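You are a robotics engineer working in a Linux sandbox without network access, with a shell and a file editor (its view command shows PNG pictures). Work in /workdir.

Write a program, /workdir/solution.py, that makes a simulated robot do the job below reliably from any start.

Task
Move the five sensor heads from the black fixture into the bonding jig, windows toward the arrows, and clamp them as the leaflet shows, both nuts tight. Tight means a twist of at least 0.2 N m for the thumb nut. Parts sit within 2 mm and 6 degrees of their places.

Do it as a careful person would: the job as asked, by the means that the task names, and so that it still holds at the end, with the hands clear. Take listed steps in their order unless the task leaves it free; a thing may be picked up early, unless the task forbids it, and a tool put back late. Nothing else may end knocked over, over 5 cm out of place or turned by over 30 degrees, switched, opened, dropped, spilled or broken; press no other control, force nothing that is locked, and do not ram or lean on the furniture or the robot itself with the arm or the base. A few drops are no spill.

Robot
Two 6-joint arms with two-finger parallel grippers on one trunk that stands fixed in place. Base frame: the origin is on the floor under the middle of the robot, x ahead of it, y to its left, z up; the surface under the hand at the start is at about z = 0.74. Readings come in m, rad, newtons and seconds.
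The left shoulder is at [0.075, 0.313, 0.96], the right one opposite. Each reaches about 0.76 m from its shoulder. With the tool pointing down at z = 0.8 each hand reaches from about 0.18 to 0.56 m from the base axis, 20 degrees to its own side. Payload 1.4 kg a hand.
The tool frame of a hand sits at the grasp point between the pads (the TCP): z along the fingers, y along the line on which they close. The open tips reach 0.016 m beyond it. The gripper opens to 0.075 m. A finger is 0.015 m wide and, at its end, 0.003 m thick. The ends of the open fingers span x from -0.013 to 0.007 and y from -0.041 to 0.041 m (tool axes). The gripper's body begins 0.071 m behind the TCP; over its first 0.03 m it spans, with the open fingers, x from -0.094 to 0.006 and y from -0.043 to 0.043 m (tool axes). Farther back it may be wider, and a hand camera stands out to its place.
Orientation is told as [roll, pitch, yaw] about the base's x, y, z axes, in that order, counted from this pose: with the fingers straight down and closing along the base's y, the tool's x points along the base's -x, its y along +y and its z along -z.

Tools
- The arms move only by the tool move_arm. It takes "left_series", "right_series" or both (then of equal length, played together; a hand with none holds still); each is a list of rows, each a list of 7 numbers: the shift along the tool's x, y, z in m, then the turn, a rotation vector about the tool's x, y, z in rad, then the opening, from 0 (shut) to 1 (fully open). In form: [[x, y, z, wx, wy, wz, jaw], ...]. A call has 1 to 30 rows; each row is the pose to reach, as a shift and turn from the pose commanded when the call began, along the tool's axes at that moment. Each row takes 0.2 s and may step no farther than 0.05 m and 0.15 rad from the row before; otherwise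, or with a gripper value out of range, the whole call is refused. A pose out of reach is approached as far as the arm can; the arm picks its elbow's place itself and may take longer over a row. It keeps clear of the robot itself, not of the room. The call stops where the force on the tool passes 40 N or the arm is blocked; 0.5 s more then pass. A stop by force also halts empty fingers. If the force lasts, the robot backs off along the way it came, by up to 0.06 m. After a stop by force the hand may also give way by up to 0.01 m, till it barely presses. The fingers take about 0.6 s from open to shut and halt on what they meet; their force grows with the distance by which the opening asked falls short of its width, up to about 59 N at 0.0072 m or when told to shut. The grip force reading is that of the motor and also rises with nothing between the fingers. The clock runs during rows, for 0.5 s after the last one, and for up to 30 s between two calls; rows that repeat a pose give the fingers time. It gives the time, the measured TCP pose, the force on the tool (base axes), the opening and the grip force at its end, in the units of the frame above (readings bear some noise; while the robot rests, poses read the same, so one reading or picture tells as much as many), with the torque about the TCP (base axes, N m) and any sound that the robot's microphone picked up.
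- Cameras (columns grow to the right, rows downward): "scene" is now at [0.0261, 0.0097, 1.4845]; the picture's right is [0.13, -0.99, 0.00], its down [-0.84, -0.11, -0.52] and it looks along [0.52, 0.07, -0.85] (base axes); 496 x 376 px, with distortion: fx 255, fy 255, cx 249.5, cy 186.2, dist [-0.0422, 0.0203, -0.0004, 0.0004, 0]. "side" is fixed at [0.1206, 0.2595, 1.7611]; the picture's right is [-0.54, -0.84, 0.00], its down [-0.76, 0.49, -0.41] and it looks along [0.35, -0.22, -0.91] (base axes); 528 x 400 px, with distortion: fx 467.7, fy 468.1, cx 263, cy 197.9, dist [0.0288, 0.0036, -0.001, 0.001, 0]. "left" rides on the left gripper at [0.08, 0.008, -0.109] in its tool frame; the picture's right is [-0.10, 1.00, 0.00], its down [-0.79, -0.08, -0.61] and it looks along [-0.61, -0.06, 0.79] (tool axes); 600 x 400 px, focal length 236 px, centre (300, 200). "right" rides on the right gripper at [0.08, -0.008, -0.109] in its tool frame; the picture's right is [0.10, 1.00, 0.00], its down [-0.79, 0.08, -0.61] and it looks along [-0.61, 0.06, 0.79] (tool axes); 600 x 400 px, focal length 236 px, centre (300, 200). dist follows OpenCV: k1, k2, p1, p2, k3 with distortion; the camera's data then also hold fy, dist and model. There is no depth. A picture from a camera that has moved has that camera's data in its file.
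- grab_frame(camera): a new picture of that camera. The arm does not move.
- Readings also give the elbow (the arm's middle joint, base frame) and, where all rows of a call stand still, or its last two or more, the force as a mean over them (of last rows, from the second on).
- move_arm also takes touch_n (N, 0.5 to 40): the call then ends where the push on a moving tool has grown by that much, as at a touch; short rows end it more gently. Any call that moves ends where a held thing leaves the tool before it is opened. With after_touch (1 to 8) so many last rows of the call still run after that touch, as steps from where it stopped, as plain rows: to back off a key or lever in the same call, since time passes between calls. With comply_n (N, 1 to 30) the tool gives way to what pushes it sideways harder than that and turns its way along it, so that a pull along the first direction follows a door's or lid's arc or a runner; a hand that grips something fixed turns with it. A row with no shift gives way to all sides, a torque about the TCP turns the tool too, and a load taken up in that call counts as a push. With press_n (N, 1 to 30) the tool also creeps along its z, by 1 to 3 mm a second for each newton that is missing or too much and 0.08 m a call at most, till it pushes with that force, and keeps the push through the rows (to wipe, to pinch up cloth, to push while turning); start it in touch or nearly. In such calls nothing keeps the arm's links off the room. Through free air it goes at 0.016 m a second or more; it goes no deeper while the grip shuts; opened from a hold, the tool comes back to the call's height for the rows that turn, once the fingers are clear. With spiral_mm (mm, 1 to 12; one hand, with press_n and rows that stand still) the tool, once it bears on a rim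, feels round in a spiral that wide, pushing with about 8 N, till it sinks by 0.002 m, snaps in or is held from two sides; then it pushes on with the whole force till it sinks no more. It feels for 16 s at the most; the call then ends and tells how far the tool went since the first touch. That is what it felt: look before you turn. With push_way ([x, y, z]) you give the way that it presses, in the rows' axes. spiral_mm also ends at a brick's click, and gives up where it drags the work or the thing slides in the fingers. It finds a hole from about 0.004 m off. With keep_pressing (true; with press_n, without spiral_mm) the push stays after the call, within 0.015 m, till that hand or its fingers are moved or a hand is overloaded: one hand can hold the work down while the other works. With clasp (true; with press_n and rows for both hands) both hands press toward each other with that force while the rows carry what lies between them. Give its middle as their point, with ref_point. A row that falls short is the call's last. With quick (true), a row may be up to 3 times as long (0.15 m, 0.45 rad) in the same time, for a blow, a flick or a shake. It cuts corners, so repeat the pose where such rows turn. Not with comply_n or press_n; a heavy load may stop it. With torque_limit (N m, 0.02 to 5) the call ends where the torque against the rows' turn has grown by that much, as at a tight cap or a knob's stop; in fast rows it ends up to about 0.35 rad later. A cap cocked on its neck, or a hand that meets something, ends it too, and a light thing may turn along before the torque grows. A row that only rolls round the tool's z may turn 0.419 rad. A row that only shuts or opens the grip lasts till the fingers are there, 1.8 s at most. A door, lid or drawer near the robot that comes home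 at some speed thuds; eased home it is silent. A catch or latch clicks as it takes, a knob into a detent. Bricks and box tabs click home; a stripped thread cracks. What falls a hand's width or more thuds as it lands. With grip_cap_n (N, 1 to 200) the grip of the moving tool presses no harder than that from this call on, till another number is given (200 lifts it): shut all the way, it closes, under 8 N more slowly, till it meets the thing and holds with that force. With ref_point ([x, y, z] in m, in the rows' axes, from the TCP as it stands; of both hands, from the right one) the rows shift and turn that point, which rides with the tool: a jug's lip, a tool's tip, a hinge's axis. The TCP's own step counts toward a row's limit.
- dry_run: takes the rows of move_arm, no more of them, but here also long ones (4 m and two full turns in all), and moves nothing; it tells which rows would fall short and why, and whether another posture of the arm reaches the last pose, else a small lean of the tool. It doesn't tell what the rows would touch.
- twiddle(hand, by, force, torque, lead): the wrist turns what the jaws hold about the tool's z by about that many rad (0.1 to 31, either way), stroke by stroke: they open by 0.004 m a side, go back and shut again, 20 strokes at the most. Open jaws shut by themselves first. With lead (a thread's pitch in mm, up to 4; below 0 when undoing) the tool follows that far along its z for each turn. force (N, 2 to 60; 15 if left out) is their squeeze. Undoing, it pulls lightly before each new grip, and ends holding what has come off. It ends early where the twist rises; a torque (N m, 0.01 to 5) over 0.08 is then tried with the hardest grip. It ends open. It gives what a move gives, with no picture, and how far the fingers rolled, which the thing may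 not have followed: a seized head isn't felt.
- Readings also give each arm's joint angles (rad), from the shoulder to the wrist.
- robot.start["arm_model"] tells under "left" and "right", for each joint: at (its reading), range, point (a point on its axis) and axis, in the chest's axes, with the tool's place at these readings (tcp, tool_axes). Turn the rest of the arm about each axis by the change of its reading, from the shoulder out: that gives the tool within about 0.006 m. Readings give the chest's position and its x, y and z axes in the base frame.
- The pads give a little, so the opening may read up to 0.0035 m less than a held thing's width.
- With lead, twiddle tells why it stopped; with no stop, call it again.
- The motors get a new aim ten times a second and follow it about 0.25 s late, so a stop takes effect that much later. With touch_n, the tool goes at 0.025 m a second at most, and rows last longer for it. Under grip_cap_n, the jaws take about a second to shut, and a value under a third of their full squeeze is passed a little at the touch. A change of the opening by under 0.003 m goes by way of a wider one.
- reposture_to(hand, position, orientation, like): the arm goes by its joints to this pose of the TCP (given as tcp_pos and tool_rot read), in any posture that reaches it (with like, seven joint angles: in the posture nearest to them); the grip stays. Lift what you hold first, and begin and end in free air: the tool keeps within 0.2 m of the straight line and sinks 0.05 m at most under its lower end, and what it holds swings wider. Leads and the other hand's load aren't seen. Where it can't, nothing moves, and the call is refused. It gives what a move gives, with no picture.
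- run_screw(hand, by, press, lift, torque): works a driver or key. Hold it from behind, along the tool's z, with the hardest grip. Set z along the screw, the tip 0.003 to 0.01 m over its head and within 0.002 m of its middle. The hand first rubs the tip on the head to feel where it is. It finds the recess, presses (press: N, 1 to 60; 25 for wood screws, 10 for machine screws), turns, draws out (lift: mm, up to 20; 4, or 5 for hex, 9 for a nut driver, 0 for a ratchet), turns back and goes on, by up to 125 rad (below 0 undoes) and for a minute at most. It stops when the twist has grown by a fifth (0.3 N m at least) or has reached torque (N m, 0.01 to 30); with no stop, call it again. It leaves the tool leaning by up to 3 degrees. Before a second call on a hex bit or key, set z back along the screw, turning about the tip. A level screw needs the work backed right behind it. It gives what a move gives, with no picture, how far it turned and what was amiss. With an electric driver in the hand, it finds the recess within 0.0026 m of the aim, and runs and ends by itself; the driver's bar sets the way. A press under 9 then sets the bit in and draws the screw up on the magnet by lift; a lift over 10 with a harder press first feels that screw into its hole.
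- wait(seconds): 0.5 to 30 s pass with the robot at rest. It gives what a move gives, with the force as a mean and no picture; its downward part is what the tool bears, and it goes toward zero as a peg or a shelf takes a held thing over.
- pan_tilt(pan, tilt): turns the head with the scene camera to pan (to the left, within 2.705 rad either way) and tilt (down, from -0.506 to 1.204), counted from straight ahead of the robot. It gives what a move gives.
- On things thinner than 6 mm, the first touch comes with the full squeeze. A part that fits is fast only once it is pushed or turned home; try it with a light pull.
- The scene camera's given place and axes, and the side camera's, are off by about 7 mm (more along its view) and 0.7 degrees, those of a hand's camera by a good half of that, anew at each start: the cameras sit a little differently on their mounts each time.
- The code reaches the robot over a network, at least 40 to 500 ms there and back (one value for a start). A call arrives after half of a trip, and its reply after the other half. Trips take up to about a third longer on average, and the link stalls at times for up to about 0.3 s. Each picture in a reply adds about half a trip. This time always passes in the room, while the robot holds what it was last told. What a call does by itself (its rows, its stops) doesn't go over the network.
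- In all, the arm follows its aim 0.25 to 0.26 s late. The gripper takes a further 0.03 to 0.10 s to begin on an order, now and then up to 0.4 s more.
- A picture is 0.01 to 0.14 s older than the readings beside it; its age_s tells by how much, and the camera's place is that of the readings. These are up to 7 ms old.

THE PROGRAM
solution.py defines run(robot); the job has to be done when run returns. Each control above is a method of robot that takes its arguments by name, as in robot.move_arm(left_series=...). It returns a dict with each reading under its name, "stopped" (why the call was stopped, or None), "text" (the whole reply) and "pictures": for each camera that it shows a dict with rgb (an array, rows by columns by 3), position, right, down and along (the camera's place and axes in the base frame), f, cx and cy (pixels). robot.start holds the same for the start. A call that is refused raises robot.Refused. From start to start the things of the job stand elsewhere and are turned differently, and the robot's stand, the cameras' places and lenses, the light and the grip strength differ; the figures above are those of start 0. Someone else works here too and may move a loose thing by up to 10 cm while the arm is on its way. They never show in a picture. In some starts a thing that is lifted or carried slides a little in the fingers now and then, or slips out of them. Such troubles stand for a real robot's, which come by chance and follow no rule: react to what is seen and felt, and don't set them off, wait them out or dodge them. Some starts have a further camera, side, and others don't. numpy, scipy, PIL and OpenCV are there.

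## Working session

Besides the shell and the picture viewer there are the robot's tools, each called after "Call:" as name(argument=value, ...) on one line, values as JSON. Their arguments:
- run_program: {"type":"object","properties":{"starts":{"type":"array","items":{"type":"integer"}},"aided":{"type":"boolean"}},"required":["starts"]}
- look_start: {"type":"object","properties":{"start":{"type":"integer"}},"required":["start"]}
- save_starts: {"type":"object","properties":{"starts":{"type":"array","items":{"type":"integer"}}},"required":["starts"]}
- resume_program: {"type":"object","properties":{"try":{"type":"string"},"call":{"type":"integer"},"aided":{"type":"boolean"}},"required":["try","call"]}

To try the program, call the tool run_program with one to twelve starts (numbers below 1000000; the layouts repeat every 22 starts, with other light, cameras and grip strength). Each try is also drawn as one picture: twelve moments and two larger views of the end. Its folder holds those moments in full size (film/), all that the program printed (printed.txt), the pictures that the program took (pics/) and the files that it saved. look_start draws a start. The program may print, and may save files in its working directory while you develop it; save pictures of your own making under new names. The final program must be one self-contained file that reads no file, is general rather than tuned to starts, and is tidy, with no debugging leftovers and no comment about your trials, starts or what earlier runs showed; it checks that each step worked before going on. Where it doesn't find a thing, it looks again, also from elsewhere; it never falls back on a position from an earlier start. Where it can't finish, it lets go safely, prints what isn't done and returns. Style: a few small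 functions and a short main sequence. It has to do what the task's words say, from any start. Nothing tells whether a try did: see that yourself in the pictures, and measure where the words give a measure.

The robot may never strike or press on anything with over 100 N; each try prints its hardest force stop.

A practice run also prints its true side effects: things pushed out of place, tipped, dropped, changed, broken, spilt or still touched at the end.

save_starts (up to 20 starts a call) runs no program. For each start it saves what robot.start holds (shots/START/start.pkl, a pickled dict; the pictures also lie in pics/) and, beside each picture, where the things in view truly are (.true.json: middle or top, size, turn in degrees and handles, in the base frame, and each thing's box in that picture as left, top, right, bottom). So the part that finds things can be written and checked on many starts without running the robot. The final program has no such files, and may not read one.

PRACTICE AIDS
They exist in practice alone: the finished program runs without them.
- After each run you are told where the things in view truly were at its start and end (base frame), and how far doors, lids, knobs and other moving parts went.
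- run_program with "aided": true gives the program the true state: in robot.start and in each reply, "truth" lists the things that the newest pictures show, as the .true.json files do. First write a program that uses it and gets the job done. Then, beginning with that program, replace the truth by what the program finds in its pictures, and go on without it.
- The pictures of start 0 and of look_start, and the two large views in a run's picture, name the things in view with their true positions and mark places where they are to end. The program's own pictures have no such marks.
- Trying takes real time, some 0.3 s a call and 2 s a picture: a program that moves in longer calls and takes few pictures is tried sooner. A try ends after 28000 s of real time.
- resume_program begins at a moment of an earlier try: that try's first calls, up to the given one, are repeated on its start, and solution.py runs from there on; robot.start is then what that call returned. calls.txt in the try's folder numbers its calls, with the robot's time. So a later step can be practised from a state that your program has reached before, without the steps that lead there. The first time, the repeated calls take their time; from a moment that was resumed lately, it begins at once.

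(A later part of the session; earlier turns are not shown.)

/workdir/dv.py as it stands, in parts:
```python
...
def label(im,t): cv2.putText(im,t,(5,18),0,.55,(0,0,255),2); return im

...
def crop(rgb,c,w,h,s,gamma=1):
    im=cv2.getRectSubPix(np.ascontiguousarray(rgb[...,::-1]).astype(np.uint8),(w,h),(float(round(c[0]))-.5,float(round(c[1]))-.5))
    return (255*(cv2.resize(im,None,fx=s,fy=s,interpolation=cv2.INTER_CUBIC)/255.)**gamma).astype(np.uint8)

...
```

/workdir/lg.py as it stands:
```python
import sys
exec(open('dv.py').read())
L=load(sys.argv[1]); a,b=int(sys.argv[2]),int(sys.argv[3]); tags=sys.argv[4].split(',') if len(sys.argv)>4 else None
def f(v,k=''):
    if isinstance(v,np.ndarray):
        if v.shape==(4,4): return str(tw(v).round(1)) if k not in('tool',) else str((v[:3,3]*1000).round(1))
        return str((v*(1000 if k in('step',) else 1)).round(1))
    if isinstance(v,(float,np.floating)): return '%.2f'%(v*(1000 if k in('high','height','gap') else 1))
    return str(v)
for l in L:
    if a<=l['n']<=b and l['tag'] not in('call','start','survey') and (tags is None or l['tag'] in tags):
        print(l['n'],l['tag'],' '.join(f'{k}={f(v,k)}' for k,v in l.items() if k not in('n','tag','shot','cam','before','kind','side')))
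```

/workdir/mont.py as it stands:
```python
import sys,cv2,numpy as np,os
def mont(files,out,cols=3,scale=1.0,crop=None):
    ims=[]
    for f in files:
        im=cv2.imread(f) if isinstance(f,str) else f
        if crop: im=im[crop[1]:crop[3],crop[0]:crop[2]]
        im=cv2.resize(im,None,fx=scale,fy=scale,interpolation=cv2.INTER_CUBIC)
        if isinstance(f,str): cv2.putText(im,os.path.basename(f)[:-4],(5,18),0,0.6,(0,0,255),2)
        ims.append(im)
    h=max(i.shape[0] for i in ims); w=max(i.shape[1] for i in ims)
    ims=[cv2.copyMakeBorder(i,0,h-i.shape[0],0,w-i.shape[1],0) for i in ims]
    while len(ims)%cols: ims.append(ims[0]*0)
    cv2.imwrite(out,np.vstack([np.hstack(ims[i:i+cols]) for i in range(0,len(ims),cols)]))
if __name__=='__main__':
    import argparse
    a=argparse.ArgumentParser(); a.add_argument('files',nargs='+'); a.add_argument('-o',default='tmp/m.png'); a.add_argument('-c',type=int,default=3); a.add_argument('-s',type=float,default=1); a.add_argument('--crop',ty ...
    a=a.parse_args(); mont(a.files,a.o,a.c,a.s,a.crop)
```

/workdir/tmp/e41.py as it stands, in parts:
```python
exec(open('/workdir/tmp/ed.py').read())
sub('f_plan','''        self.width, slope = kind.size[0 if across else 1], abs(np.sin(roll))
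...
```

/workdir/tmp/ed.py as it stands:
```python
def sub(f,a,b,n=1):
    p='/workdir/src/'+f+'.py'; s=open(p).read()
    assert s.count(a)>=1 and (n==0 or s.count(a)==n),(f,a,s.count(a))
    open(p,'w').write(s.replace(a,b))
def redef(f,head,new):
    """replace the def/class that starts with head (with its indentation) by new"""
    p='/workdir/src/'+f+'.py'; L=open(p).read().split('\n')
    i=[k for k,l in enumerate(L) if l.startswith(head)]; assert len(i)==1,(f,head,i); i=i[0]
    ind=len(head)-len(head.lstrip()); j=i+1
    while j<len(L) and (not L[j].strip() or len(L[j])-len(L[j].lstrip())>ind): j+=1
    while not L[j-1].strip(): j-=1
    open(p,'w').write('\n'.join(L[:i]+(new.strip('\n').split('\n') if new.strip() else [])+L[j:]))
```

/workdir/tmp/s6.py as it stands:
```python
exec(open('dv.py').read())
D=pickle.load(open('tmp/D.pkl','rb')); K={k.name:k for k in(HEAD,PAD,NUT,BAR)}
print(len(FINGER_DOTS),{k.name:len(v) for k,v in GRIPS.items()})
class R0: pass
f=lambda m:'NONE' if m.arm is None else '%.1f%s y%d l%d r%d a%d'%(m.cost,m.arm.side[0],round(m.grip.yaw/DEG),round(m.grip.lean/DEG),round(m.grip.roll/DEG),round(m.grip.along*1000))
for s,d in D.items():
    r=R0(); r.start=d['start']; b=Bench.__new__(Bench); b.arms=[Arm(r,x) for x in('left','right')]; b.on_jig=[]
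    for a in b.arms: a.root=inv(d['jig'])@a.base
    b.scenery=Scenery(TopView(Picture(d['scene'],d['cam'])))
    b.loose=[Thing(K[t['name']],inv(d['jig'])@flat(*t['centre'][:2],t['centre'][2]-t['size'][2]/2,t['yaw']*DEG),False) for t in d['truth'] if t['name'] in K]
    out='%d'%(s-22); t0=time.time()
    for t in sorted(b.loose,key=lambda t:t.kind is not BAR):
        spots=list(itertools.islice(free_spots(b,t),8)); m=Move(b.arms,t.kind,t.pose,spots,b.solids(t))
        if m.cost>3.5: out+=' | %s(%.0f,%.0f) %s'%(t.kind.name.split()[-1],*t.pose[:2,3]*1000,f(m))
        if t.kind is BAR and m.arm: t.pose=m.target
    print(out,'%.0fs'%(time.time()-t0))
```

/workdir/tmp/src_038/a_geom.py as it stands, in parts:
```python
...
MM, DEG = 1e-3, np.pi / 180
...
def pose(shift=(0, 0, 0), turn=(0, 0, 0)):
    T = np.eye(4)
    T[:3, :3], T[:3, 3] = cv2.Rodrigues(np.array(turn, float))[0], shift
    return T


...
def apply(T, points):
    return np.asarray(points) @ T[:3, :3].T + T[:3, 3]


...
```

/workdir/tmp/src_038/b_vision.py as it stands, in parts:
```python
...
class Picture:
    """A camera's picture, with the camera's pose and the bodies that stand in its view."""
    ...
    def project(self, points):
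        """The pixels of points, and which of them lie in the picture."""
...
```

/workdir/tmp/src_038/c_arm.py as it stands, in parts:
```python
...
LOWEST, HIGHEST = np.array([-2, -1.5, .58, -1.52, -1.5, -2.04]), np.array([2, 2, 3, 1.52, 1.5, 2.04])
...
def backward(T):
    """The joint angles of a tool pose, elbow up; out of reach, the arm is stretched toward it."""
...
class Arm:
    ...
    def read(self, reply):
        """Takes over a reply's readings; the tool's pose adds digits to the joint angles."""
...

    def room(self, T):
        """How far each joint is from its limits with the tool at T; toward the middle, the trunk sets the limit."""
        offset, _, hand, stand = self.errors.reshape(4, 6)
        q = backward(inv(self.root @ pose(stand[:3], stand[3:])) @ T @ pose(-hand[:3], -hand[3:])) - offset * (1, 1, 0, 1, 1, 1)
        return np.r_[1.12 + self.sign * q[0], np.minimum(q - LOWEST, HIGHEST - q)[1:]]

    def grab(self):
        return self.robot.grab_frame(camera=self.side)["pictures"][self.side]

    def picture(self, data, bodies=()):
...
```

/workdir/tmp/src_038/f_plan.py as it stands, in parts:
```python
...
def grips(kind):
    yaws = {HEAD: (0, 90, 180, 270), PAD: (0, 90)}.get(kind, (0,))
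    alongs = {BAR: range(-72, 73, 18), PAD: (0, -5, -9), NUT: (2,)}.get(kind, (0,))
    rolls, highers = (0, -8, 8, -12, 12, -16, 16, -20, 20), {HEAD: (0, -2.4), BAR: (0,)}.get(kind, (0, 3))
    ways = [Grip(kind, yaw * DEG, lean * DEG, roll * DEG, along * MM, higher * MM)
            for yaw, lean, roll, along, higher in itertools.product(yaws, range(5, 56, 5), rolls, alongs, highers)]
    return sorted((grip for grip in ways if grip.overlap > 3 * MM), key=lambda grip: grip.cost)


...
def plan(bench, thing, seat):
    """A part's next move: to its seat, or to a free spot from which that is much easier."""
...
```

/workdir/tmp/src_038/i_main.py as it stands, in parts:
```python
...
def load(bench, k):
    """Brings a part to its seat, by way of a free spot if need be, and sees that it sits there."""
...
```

```bash
cd /workdir && cat > tmp/slips.py <<'E'
import pickle,glob,numpy as np,sys
for f in sorted(glob.glob('runs/'+sys.argv[1]+'_*/log.pkl')):
    L=pickle.load(open(f,'rb')); plan=None; held=None
    for i,l in enumerate(L):
        if l['tag']=='plan': plan=l
        if l['tag']=='held': held=l
        if l['tag']=='call' and l['r'].get('stopped') and 'left' in str(l['r']['stopped']).split('the')[0]+str(l['r']['stopped']):
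            s=list(l['args'])[0][:-7]; r=l['r']
            if plan is None: continue
            # truth afterwards
            odd=[]
            for m in L[i:]:
                if m['tag']=='call' and m['r'].get('truth') and m['name']=='grab_frame' and m['args']['camera']=='scene':
                    odd=['%s(%.0f,%.0f,%.0f t%s)'%(t['name'].split()[-1],*np.array(t['centre'])*1000,t.get('tilt')) for t in m['r']['truth'] if (t.get('tilt') or 0)>5]; break
            print(f[5:17],l['n'],'held@',held and held['n'],plan['what'],plan['grip'],'tcp',np.round(r[s+'_tcp_pos'],3),str(r['stopped'])[:40],odd)
E
python3 tmp/slips.py '03[0-8]'
```

```text
030_start30/ 62 held@ 59 clamp bar y0 l30 r16 a-18 tcp [0.516 0.093 0.863] stopped in row 13 (left hand): the held  []
030_start30/ 900 held@ 627 pressure pad y0 l30 r0 a0 tcp [0.555 0.075 0.808] stopped in row 18 (left hand): the force []
030_start30/ 970 held@ 944 sensor head y0 l25 r0 a0 tcp [0.554 0.076 0.808] stopped in row 18 (left hand): the force []
030_start30/ 1030 held@ 1010 sensor head y0 l25 r0 a0 tcp [0.555 0.075 0.809] stopped in row 18 (left hand): the force []
030_start30/ 1091 held@ 1069 sensor head y0 l25 r0 a0 tcp [0.554 0.077 0.808] stopped in row 17 (left hand): the force []
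030_start30/ 1121 held@ 1069 sensor head y0 l25 r0 a0 tcp [0.556 0.076 0.808] stopped in row 18 (left hand): the force []
030_start34/ 723 held@ 720 clamp bar y0 l25 r0 a-36 tcp [0.314 0.013 0.861] stopped in row 8 (left hand): the held t []
030_start34/ 850 held@ 848 thumb nut y0 l20 r0 a2 tcp [ 0.469 -0.437  0.775] stopped in row 4 (right hand): the held  []
036_start46/ 95 held@ 77 sensor head y0 l20 r0 a0 tcp [0.499 0.033 0.776] stopped in row 1 (left hand): the held t []
036_start46/ 338 held@ 324 sensor head y0 l20 r0 a0 tcp [ 0.401 -0.053  0.76 ] stopped in row 2 (left hand): the held t []
036_start52/ 230 held@ 209 sensor head y0 l25 r0 a0 tcp [ 0.547 -0.068  0.781] stopped in row 2 (right hand): the held  []
036_start52/ 453 held@ 209 sensor head y0 l20 r8 a0 tcp [0.566 0.253 0.791] stopped in row 4 (left hand): the force  []
036_start52/ 577 held@ 563 sensor head y0 l20 r0 a0 tcp [0.418 0.009 0.766] stopped in row 3 (right hand): the held  []
036_start60/ 150 held@ 126 sensor head y0 l30 r0 a0 tcp [ 0.495 -0.036  0.779] stopped in row 2 (left hand): the held t []
036_start60/ 191 held@ 178 sensor head y0 l30 r0 a0 tcp [0.339 0.044 0.762] stopped in row 2 (left hand): the held t []
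036_start60/ 240 held@ 226 sensor head y0 l30 r0 a0 tcp [0.338 0.044 0.759] stopped in row 3 (left hand): the held t []
036_start62/ 237 held@ 210 sensor head y0 l20 r0 a0 tcp [0.498 0.03  0.782] stopped in row 1 (left hand): the held t []
036_start62/ 512 held@ 501 sensor head y0 l20 r0 a0 tcp [0.399 0.081 0.766] stopped in row 3 (left hand): the held t []
037_start78/ 54 held@ 51 clamp bar y0 l40 r20 a-54 tcp [0.493 0.049 0.885] stopped in row 16 (left hand): the held  ['bar(562,14,749 t90)']
038_start91/ 687 held@ 685 thumb nut y0 l20 r0 a2 tcp [ 0.541 -0.378  0.842] stopped in row 8 (right hand): the held  []
038_start96/ 73 held@ 71 pressure pad y0 l45 r8 a0 tcp [ 0.644 -0.072  0.862] stopped in row 10 (right hand): the held ['pad(669,-74,749 t90)']
```

```bash
cd /workdir && python3 lg.py 038_start96 55 80 plan,trouble,depth,shut,held,line; python3 lg.py 038_start89 0 400 plan,trouble,early,skip,seated
```

```text
63 plan what=pressure pad at=[ 155.8 -119.6  -12.    -0.    -0.  -179.6] arm=right grip=y0 l45 r8 a0 to=[-160.    0.  -12.    0.    0.   45.] cost=7.03
65 line off=2.70 step=[ 0.  -0.   0.   7.7 16.8 14.5] height=13.90
68 line off=0.41 step=[ 0.   0.   0.  -1.   0.8  8.4] height=12.21
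70 depth high=-2.19 miss=[-0.8  0.2 -2.3 -1.  -0.4 -0. ]
71 shut gap=17.30 force=30.10
71 held miss=[ 0.1 -0.4 -1.6 -1.  -0.3  0.1] fixed=False
73 trouble why=the right arm stopped: stopped in row 10 (right hand): the held thing left the tool; the c
80 plan what=thumb nut at=[ 161.3 -214.   -12.    -0.    -0.  -179. ] arm=right grip=y0 l45 r0 a2 to=[-160.    0.  -12.    0.    0.   45.] cost=5.08
38 early what=clamp bar at=[ 98.1  37.2 -12.    0.    0.   94.6] now=8.53 later=8.53
38 plan what=clamp bar at=[ 98.1  37.2 -12.    0.    0.   94.6] arm=left grip=y0 l35 r16 a-54 to=[-190.   40.  -12.    0.    0.  -70.] cost=8.53
60 early what=thumb nut at=[ 110.6 -126.9  -12.    -0.    -0.  -179.7] now=2.98 later=2.98
62 early what=pressure pad at=[154.3 -29.7 -12.    0.    0.  -80.8] now=30.00 later=30.00
68 plan what=sensor head at=[ 19.6 207.2  22.1   0.    0.  -89.7] arm=left grip=y180 l15 r-8 a0 to=[-220.    0.  -12.    0.    0.   90.] cost=1.58
92 plan what=sensor head at=[-216.     0.4  -12.     0.     0.    87.8] arm=right grip=y0 l25 r0 a0 to=[  0.  -72.    3.8   0.    0.    0. ] cost=0.33
128 seated what=sensor head miss=[-0.2  0.1 -0.4] turn=0.15 tilt=1.48
134 plan what=sensor head at=[ 19.5 246.3  22.1  -0.   -0.  -90.4] arm=left grip=y180 l20 r-8 a0 to=[-220.    0.  -12.    0.    0.   90.] cost=1.51
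155 plan what=sensor head at=[-215.3    0.8  -12.     0.     0.    93.3] arm=right grip=y0 l25 r0 a0 to=[  0.  -36.    3.8   0.    0.    0. ] cost=0.55
191 seated what=sensor head miss=[ 0.1  0.1 -0.3] turn=0.24 tilt=0.25
197 plan what=sensor head at=[ 19.6 285.6  22.1  -0.   -0.  -90.1] arm=left grip=y0 l30 r8 a0 to=[0.  0.  3.8 0.  0.  0. ] cost=2.27
234 seated what=sensor head miss=[-0.3 -1.4  0.8] turn=-2.43 tilt=9.48
234 trouble why=STRAY sensor head [-0.3 -1.4  4.6 -9.5  0.6 -2.4] True
234 trouble why=the sensor head does not sit right
238 seated what=sensor head miss=[ 0.1  0.1 -0.5] turn=-0.37 tilt=1.04
242 seated what=sensor head miss=[-0.2  0.  -0.3] turn=-0.70 tilt=1.20
246 seated what=sensor head miss=[-0.3 -1.6  0.9] turn=-2.10 tilt=9.97
246 trouble why=STRAY sensor head [ -0.3  -1.6   4.8 -10.    0.4  -2.1] True
252 early what=thumb nut at=[ 110.7 -127.   -12.     0.     0.    88.9] now=2.99 later=2.99
254 early what=pressure pad at=[154.1 -29.5 -12.    0.    0.  -80.9] now=30.00 later=30.00
257 plan what=sensor head at=[ -0.3  -1.6   4.8 -10.    0.4  -2.1] arm=left grip=y0 l30 r0 a0 to=[0.  0.  3.8 0.  0.  0. ] cost=0.94
291 seated what=sensor head miss=[ 0.1 -0.  -0.3] turn=-0.95 tilt=0.91
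296 plan what=sensor head at=[ 19.7 324.4  22.1  -0.   -0.  -90.1] arm=left grip=y0 l25 r8 a0 to=[ 0.  36.   3.8  0.   0.   0. ] cost=1.77
334 seated what=sensor head miss=[ 0.1  0.3 -0.8] turn=-0.71 tilt=1.55
339 plan what=sensor head at=[ 22.1 364.7  22.1  -0.   -0.  -90.3] arm=left grip=y0 l20 r8 a0 to=[ 0.  72.   3.8  0.   0.   0. ] cost=1.73
374 seated what=sensor head miss=[-0.3 -2.2  0.7] turn=-1.98 tilt=10.78
374 trouble why=STRAY sensor head [ -0.3  69.8   4.5 -10.7   1.   -1.9] True
374 trouble why=the sensor head does not sit right
381 seated what=sensor head miss=[-0.1  0.  -0.3] turn=-1.85 tilt=0.71
385 seated what=sensor head miss=[ 0.   0.1 -0.4] turn=0.11 tilt=1.01
389 seated what=sensor head miss=[ 0.  -0.1 -0.3] turn=-1.19 tilt=0.99
396 seated what=sensor head miss=[-0.2  0.4 -0.6] turn=-0.56 tilt=1.69
400 seated what=sensor head miss=[-0.4 -2.3  0.8] turn=-1.04 tilt=11.48
400 trouble why=STRAY sensor head [ -0.4  69.7   4.7 -11.4   0.9  -1. ] True
```

```bash
cd /workdir && cat dv.py | head -60; python3 lg.py 038_start96 74 1200 plan,trouble,skip | head -50; python3 lg.py 038_start96 74 1200 locate | grep -v "share=0.[6-9]\|share=1" | head -20
```

```text
import sys,pickle,time,glob,os; sys.path.insert(0,'/workdir')
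from mont import mont
for f in sorted(glob.glob('/workdir/src/*.py')): exec(compile(open(f).read(),f,'exec'))
np.set_printoptions(precision=2,suppress=True,linewidth=200)
def camT(pic):
    R=np.array([pic['right'],pic['down'],pic['along']]).T
    u,_,v=np.linalg.svd(R); T=np.eye(4); T[:3,:3]=u@v; T[:3,3]=pic['position']; return T
def tw(T): return twist(T)/spread(1,1)
def overlay(pic,items,s=3,box=None,margin=MM,gamma=1):
    im=cv2.resize((255*(pic.rgb[...,::-1]/255)**gamma).astype(np.uint8),None,fx=s,fy=s,interpolation=cv2.INTER_CUBIC)
    allp=[]
    for (E,T),col in zip(items,itertools.cycle([(0,0,255),(0,255,0),(255,0,255),(0,255,255)])):
        X=pic.showing(E,T,margin)[:,:3] if E.shape[1]>3 else E
        if len(X)==0: continue
        px=pic.project(apply(T,X))[0]; allp.append(px)
        for p in (px+.5)*s-.5:
            if np.abs(p).max()<9000: cv2.circle(im,(int(p[0]*16),int(p[1]*16)),14,col,-1,cv2.LINE_AA,4)
    if box:
        c=(allp[-1].min(0)+allp[-1].max(0))/2*s if allp else np.array([300,200])*s
        im=cv2.getRectSubPix(im,(box[0]*s,box[1]*s),(float(round(c[0]))+.5,float(round(c[1]))+.5))
    return im
def label(im,t): cv2.putText(im,t,(5,18),0,.55,(0,0,255),2); return im

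def load(run):
    LOG=pickle.load(open(f'/workdir/runs/{run}/log.pkl','rb')); last={}
    for l in LOG:
        if l['tag']=='call' and l['name']=='grab_frame': 
            last=l['r']['pictures'][l['args']['camera']]
            if last['rgb'].ndim<3: last['rgb']=cv2.imdecode(last['rgb'],1)
        elif l['tag']!='call': l['shot']=last
    return LOG
def crop(rgb,c,w,h,s,gamma=1):
    im=cv2.getRectSubPix(np.ascontiguousarray(rgb[...,::-1]).astype(np.uint8),(w,h),(float(round(c[0]))-.5,float(round(c[1]))-.5))
    return (255*(cv2.resize(im,None,fx=s,fy=s,interpolation=cv2.INTER_CUBIC)/255.)**gamma).astype(np.uint8)

def note(*a,**k): pass
80 plan what=thumb nut at=[ 161.3 -214.   -12.    -0.    -0.  -179. ] arm=right grip=y0 l45 r0 a2 to=[-160.    0.  -12.    0.    0.   45.] cost=5.08
94 trouble why=not all parts are within easy reach
100 plan what=pressure pad at=[125.8 -70.9 -12.    0.    0.  -63. ] arm=right grip=y90 l45 r0 a0 to=[-190.   80.  -12.    0.    0.    0.] cost=5.37
102 trouble why=the pressure pad is not where it was
102 trouble why=not all parts are within easy reach
108 plan what=pressure pad at=[124.5 -73.  -12.    0.    0.  -74.3] arm=right grip=y90 l45 r8 a0 to=[-190.   80.  -12.    0.    0.    0.] cost=6.59
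110 trouble why=the pressure pad is not where it was
110 trouble why=not all parts are within easy reach
116 trouble why=the pressure pad is not where it was
116 trouble why=not all parts are within easy reach
122 plan what=pressure pad at=[124.2 -72.8 -12.    0.    0.  -73.9] arm=right grip=y90 l45 r0 a0 to=[-190.   80.  -12.    0.    0.    0.] cost=6.15
124 trouble why=the pressure pad is not where it was
124 trouble why=not all parts are within easy reach
130 plan what=sensor head at=[ 19.8 207.7  22.1   0.    0.  -89.7] arm=left grip=y0 l20 r8 a0 to=[-160.   80.  -12.    0.    0.   45.] cost=1.61
150 plan what=sensor head at=[-157.7   79.6  -12.     0.     0.    42.8] arm=right grip=y0 l25 r0 a0 to=[  0.  -72.    3.8   0.    0.    0. ] cost=0.33
194 plan what=sensor head at=[ 19.8 246.5  22.1   0.    0.  -89.3] arm=left grip=y0 l20 r8 a0 to=[-160.   40.  -12.    0.    0.    0.] cost=1.42
218 plan what=sensor head at=[-160.2   39.4  -12.     0.     0.     0.6] arm=right grip=y0 l25 r0 a0 to=[  0.  -36.    3.8   0.    0.    0. ] cost=0.57
266 plan what=sensor head at=[ 19.6 285.5  22.1  -0.   -0.  -90.2] arm=left grip=y0 l35 r8 a0 to=[0.  0.  3.8 0.  0.  0. ] cost=3.26
310 plan what=sensor head at=[ 19.7 324.5  22.1   0.    0.  -89. ] arm=left grip=y0 l30 r8 a0 to=[ 0.  36.   3.8  0.   0.   0. ] cost=2.74
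356 plan what=sensor head at=[ 23.5 366.1  22.1   0.    0.  -89.2] arm=left grip=y0 l15 r8 a0 to=[-160.   40.  -12.    0.    0.    0.] cost=2.20
385 plan what=sensor head at=[-156.9   39.3  -12.     0.     0.    -0.1] arm=left grip=y0 l25 r0 a0 to=[ 0.  72.   3.8  0.   0.   0. ] cost=0.35
423 plan what=pressure pad at=[-100.3  -73.3  -12.     0.     0.   166.9] arm=right grip=y0 l25 r0 a0 to=[  0.  -72.    9.8   0.    0.    0. ] cost=0.35
465 plan what=pressure pad at=[-96.   44.1 -12.    0.    0.   -3.2] arm=right grip=y0 l25 r0 a0 to=[  0.  -36.    9.8   0.    0.    0. ] cost=0.55
512 plan what=pressure pad at=[-162.4 -150.5  -12.     0.     0.    -2.5] arm=right grip=y0 l30 r0 a0 to=[0.  0.  9.8 0.  0.  0. ] cost=1.06
560 plan what=pressure pad at=[124.7 -72.4 -12.    0.    0.  -72.7] arm=right grip=y90 l45 r0 a0 to=[-100.  -40.  -12.    0.    0.  -45.] cost=5.14
562 trouble why=the pressure pad is not where it was
597 trouble why=the pressure pad is not where it was
597 trouble why=not all parts are within easy reach
603 plan what=pressure pad at=[ 121.7  -77.6  -12.    -0.    -0.  -164.5] arm=right grip=y0 l45 r0 a0 to=[-100.    0.  -12.    0.    0.    0.] cost=4.43
605 trouble why=the pressure pad is not where it was
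640 plan what=pressure pad at=[123.7 -74.8  -9.4 -19.5 -11.2 -62. ] arm=right grip=y90 l50 r0 a0 to=[-130.   40.  -12.    0.    0.    0.] cost=9.71
650 trouble why=the pressure pad is not where it was
650 trouble why=not all parts are within easy reach
656 plan what=pressure pad at=[124.8 -77.3  -9.9 -17.2   1.  -31.1] arm=right grip=y90 l50 r-16 a-9 to=[-100.  -40.  -12.    0.    0.  -45.] cost=17.60
664 trouble why=the pressure pad is not where it was
699 trouble why=the pressure pad is not where it was
699 trouble why=not all parts are within easy reach
705 plan what=pressure pad at=[ 124.8  -79.1  -12.    -0.    -0.  -161.2] arm=right grip=y0 l45 r0 a0 to=[-100.    0.  -12.    0.    0.    0.] cost=6.02
710 trouble why=the pressure pad is not where it was
745 trouble why=the pressure pad is not where it was
745 trouble why=not all parts are within easy reach
751 skip why=the pressure pad is not where it was
753 plan what=pressure pad at=[-172.5 -400.9  -12.    -0.    -0.  -173.4] arm=right grip=y0 l20 r0 a0 to=[-100.    0.  -12.    0.    0.    0.] cost=2.60
779 plan what=pressure pad at=[-103.     6.5  -12.     0.     0.     0.6] arm=left grip=y0 l30 r0 a0 to=[ 0.  36.   9.8  0.   0.   0. ] cost=0.81
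817 skip why=the pressure pad is not where it was
822 skip why=the pressure pad is not where it was
827 skip why=the pressure pad is not where it was
827 trouble why=the pressure pad is not where it was
862 trouble why=the pressure pad is not where it was
862 trouble why=not all parts are within easy reach
102 locate T=[125.3 -72.1 -12.    0.   -0.  -62.1] share=0.47
108 locate T=[124.5 -73.  -12.   -0.    0.  -74.3] share=0.58
110 locate T=[131.3 -69.1 -10.5  -0.   -0.  -73.8] share=0.49
116 locate T=[126.1 -73.2 -12.   -0.    0.  156. ] share=0.52
122 locate T=[124.2 -72.8 -12.    0.    0.  -73.9] share=0.56
124 locate T=[132.3 -69.  -10.5   0.    0.  -70.4] share=0.37
560 locate T=[124.7 -72.4 -12.    0.   -0.  -72.7] share=0.59
562 locate T=[131.4 -68.1 -10.2  -0.    0.  -73.3] share=0.51
597 locate T=[121.2 -72.9 -12.    0.    0.  -63.8] share=0.52
603 locate T=[ 121.7  -77.6  -12.     0.     0.  -164.5] share=0.57
605 locate T=[128.4 -73.8 -11.7  -0.    0.   15.8] share=0.54
650 locate T=[125.9 -72.8 -10.1   2.7 -10.1 -62. ] share=0.48
661 locate T=[123.8 -68.9 -11.3  -0.   -0.  -33.8] share=0.55
664 locate T=[123.1 -70.3 -11.5  -0.   -0.  -33.8] share=0.51
699 locate T=[123.4 -75.6 -12.   -0.   -0.  -72.2] share=0.50
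705 locate T=[ 124.8  -79.1  -12.    -0.    -0.  -161.2] share=0.57
707 locate T=[127.2 -75.1 -11.7  -0.    0.   19.1] share=0.58
710 locate T=[132.9 -75.9 -11.5   0.    0.   18.8] share=0.47
745 locate T=[121.7 -75.7 -12.    0.   -0.  -68.2] share=0.48
751 locate T=[120.9 -76.1 -12.    0.   -0.  -68.6] share=0.53
```

```bash
cd /workdir && cat > tmp/cr.py <<'E'
import sys
exec(open('dv.py').read())
L=load(sys.argv[1]); ims=[]
for n in [int(x) for x in sys.argv[2].split(',')]:
    l=[l for l in L if l['n']==n and l['tag'] in('inhand','locate')][0]
    p=Picture(l['shot'],l['cam']); c=p.project(apply(l['T'],[[0,0,.005]]))[0][0]
    ims.append(label(crop(p.rgb,c,90,70,4,.8),str(n)))
mont(ims,'tmp/a.png',4)
E
python3 tmp/cr.py 038_start96 100,102,108,110,560,650,661,707
```

```text
(no output)
```

View /workdir/tmp/a.png

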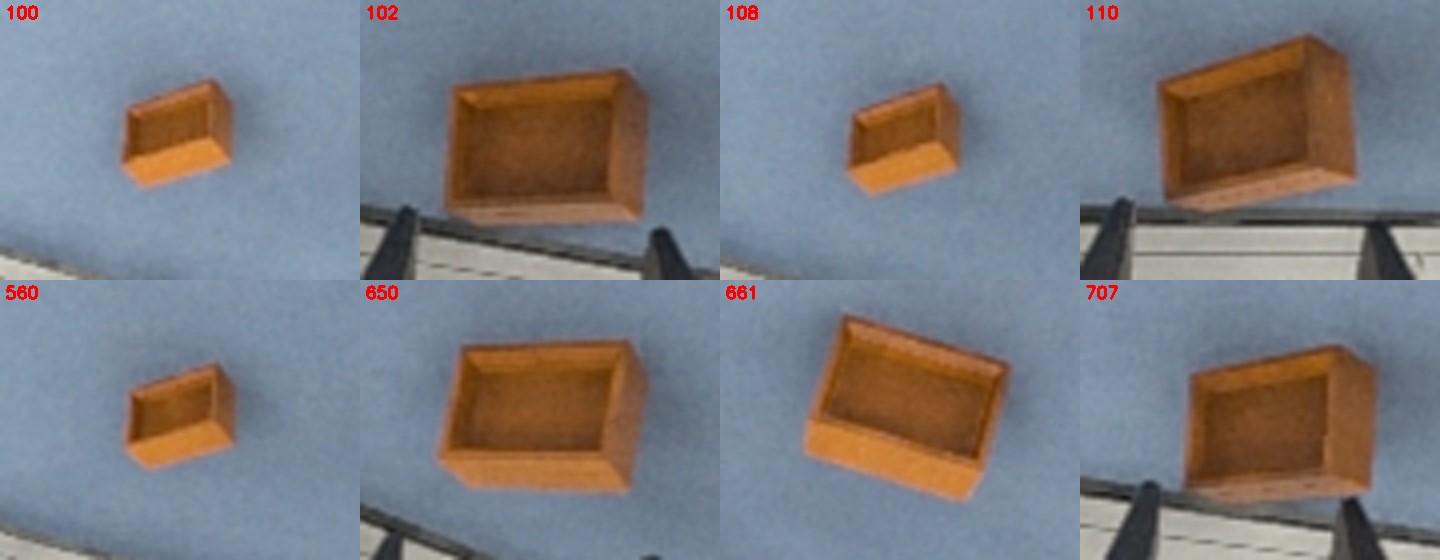

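```bash
cd /workdir && cat > tmp/e1.py <<'E'
exec(open('/workdir/tmp/ed.py').read())
redef('c_arm','    def room(', '''
    def room(self, T):
        """How far each joint is from its limits with the tool at T. The first one's room also ends where
        the arm nears the trunk, or its camera the robot's stand."""
        offset, _, hand, stand = self.errors.reshape(4, 6)
        T = inv(self.root @ pose(stand[:3], stand[3:])) @ T @ pose(-hand[:3], -hand[3:])
        q, (x, _, z) = backward(T) - offset * (1, 1, 0, 1, 1, 1), (self.base @ T @ self.mount)[:3, 3]
        return np.r_[min(1.12 + self.sign * q[0], 10 * max(x - .205, z - .885)), np.minimum(q - LOWEST, HIGHEST - q)[1:]]
''')
sub('f_plan','grip.overlap > 3 * MM','grip.overlap > 1.9 * MM')
E
python3 tmp/e1.py && cat tmp/far.py | head -30 && python3 tmp/s6.py; ls runs/038_start99/state_* | tr '\n' ' '
```

```text
exec(open('dv.py').read())
def state(run,n):
    class U(pickle.Unpickler):
        def persistent_load(s,p):
            a,b=p.split(':')
            return None if a=='robot' else globals()[b] if a=='class' else {k.name:k for k in (HEAD,PAD,BAR,NUT)}[b]
    return U(open(f'/workdir/runs/{run}/state_{n}.pkl','rb')).load()[0]
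if __name__=='__main__' and sys.argv[0].endswith('far.py'):
    b=state('030_start30',573); th=Thing(PAD,flat(.163,-.064,TABLE,np.pi),False); b.loose=[t for t in b.loose if t.pose[0,3]<.1]
    solids=b.solids(th); arm=b.arms[1]; print(arm.root[:3,3])
    res=[]
    for yaw,lean,roll,along,hi in itertools.product((0,90),range(30,80,5),range(-40,41,8),(0,-5,-9),(0,3)):
        g=Grip(PAD,yaw*DEG,lean*DEG,roll*DEG,along*MM,hi*MM)
        for T in PAD.alike(th.pose):
            r=arm.room(T@g.take)
            if r.min()>.0: res.append((round(r.min(),3),yaw,lean,roll,along,hi,r.argmin(),round(clearance(arm,g,T,g.take,solids)*1000,1)))
    res.sort(reverse=True)
    for r in [r for r in res if r[-1]>0][:15]: print(*r)
    print(len(res),res[:5])
590 {'sensor head': 704, 'pressure pad': 858, 'clamp bar': 891, 'thumb nut': 176}
0 | nut(138,33) 4.2l y0 l45 r0 a2 2s
1 | bar(98,38) 9.6l y0 l40 r16 a-54 | pad(154,-29) 18.7r y90 l50 r8 a-9 3s
2 | pad(135,-107) 5.2r y90 l45 r0 a0 2s
3 | bar(93,-35) 5.3l y0 l35 r8 a-54 | pad(186,-162) 4.7r y0 l45 r0 a0 | head(29,174) 13.3r y270 l55 r-12 a0 3s
4 | pad(194,-348) 6.1r y0 l45 r-8 a0 3s
5 1s
6 1s
7 1s
8 | bar(82,134) 6.7l y0 l25 r16 a0 | pad(157,-119) 7.0r y0 l50 r8 a0 | nut(161,-217) 5.6r y0 l45 r0 a2 2s
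9 1s
10 1s
11 | bar(141,-61) 9.9l y0 l40 r16 a-54 | pad(159,-220) 3.9r y90 l40 r0 a0 2s
12 | bar(131,-32) 8.4l y0 l35 r16 a-54 | pad(173,-203) 4.0r y0 l40 r-8 a0 1s
13 1s
14 | bar(141,57) 5.7l y0 l30 r12 a-54 1s
15 | nut(108,-36) 6.2l y0 l50 r0 a2 | nut(157,-314) 4.7r y0 l45 r0 a2 2s
16 | pad(164,-13) 8.7r y90 l45 r0 a-9 1s
17 | bar(110,92) 4.5l y0 l25 r12 a0 1s
18 | bar(133,95) 9.7l y0 l20 r20 a0 2s
19 | bar(139,-109) 7.0r y0 l30 r-16 a-36 1s
20 1s
21 | bar(107,52) 4.8l y0 l30 r12 a0 | nut(221,-239) 6.7r y0 l50 r0 a2 2s
runs/038_start99/state_128.pkl runs/038_start99/state_173.pkl runs/038_start99/state_214.pkl runs/038_start99/state_255.pkl runs/038_start99/state_300.pkl runs/038_start99/state_340.pkl runs/038_start99/state_384.pkl runs/038_start99/state_426.pkl runs/038_start99/state_468.pkl runs/038_start99/state_510.pkl runs/038_start99/state_55.pkl runs/038_start99/state_554.pkl runs/038_start99/state_596.pkl runs/038_start99/state_60.pkl runs/038_start99/state_640.pkl runs/038_start99/state_682.pkl runs/038_start99/state_726.pkl runs/038_start99/state_768.pkl runs/038_start99/state_770.pkl runs/038_start99/state_78.pkl 
```

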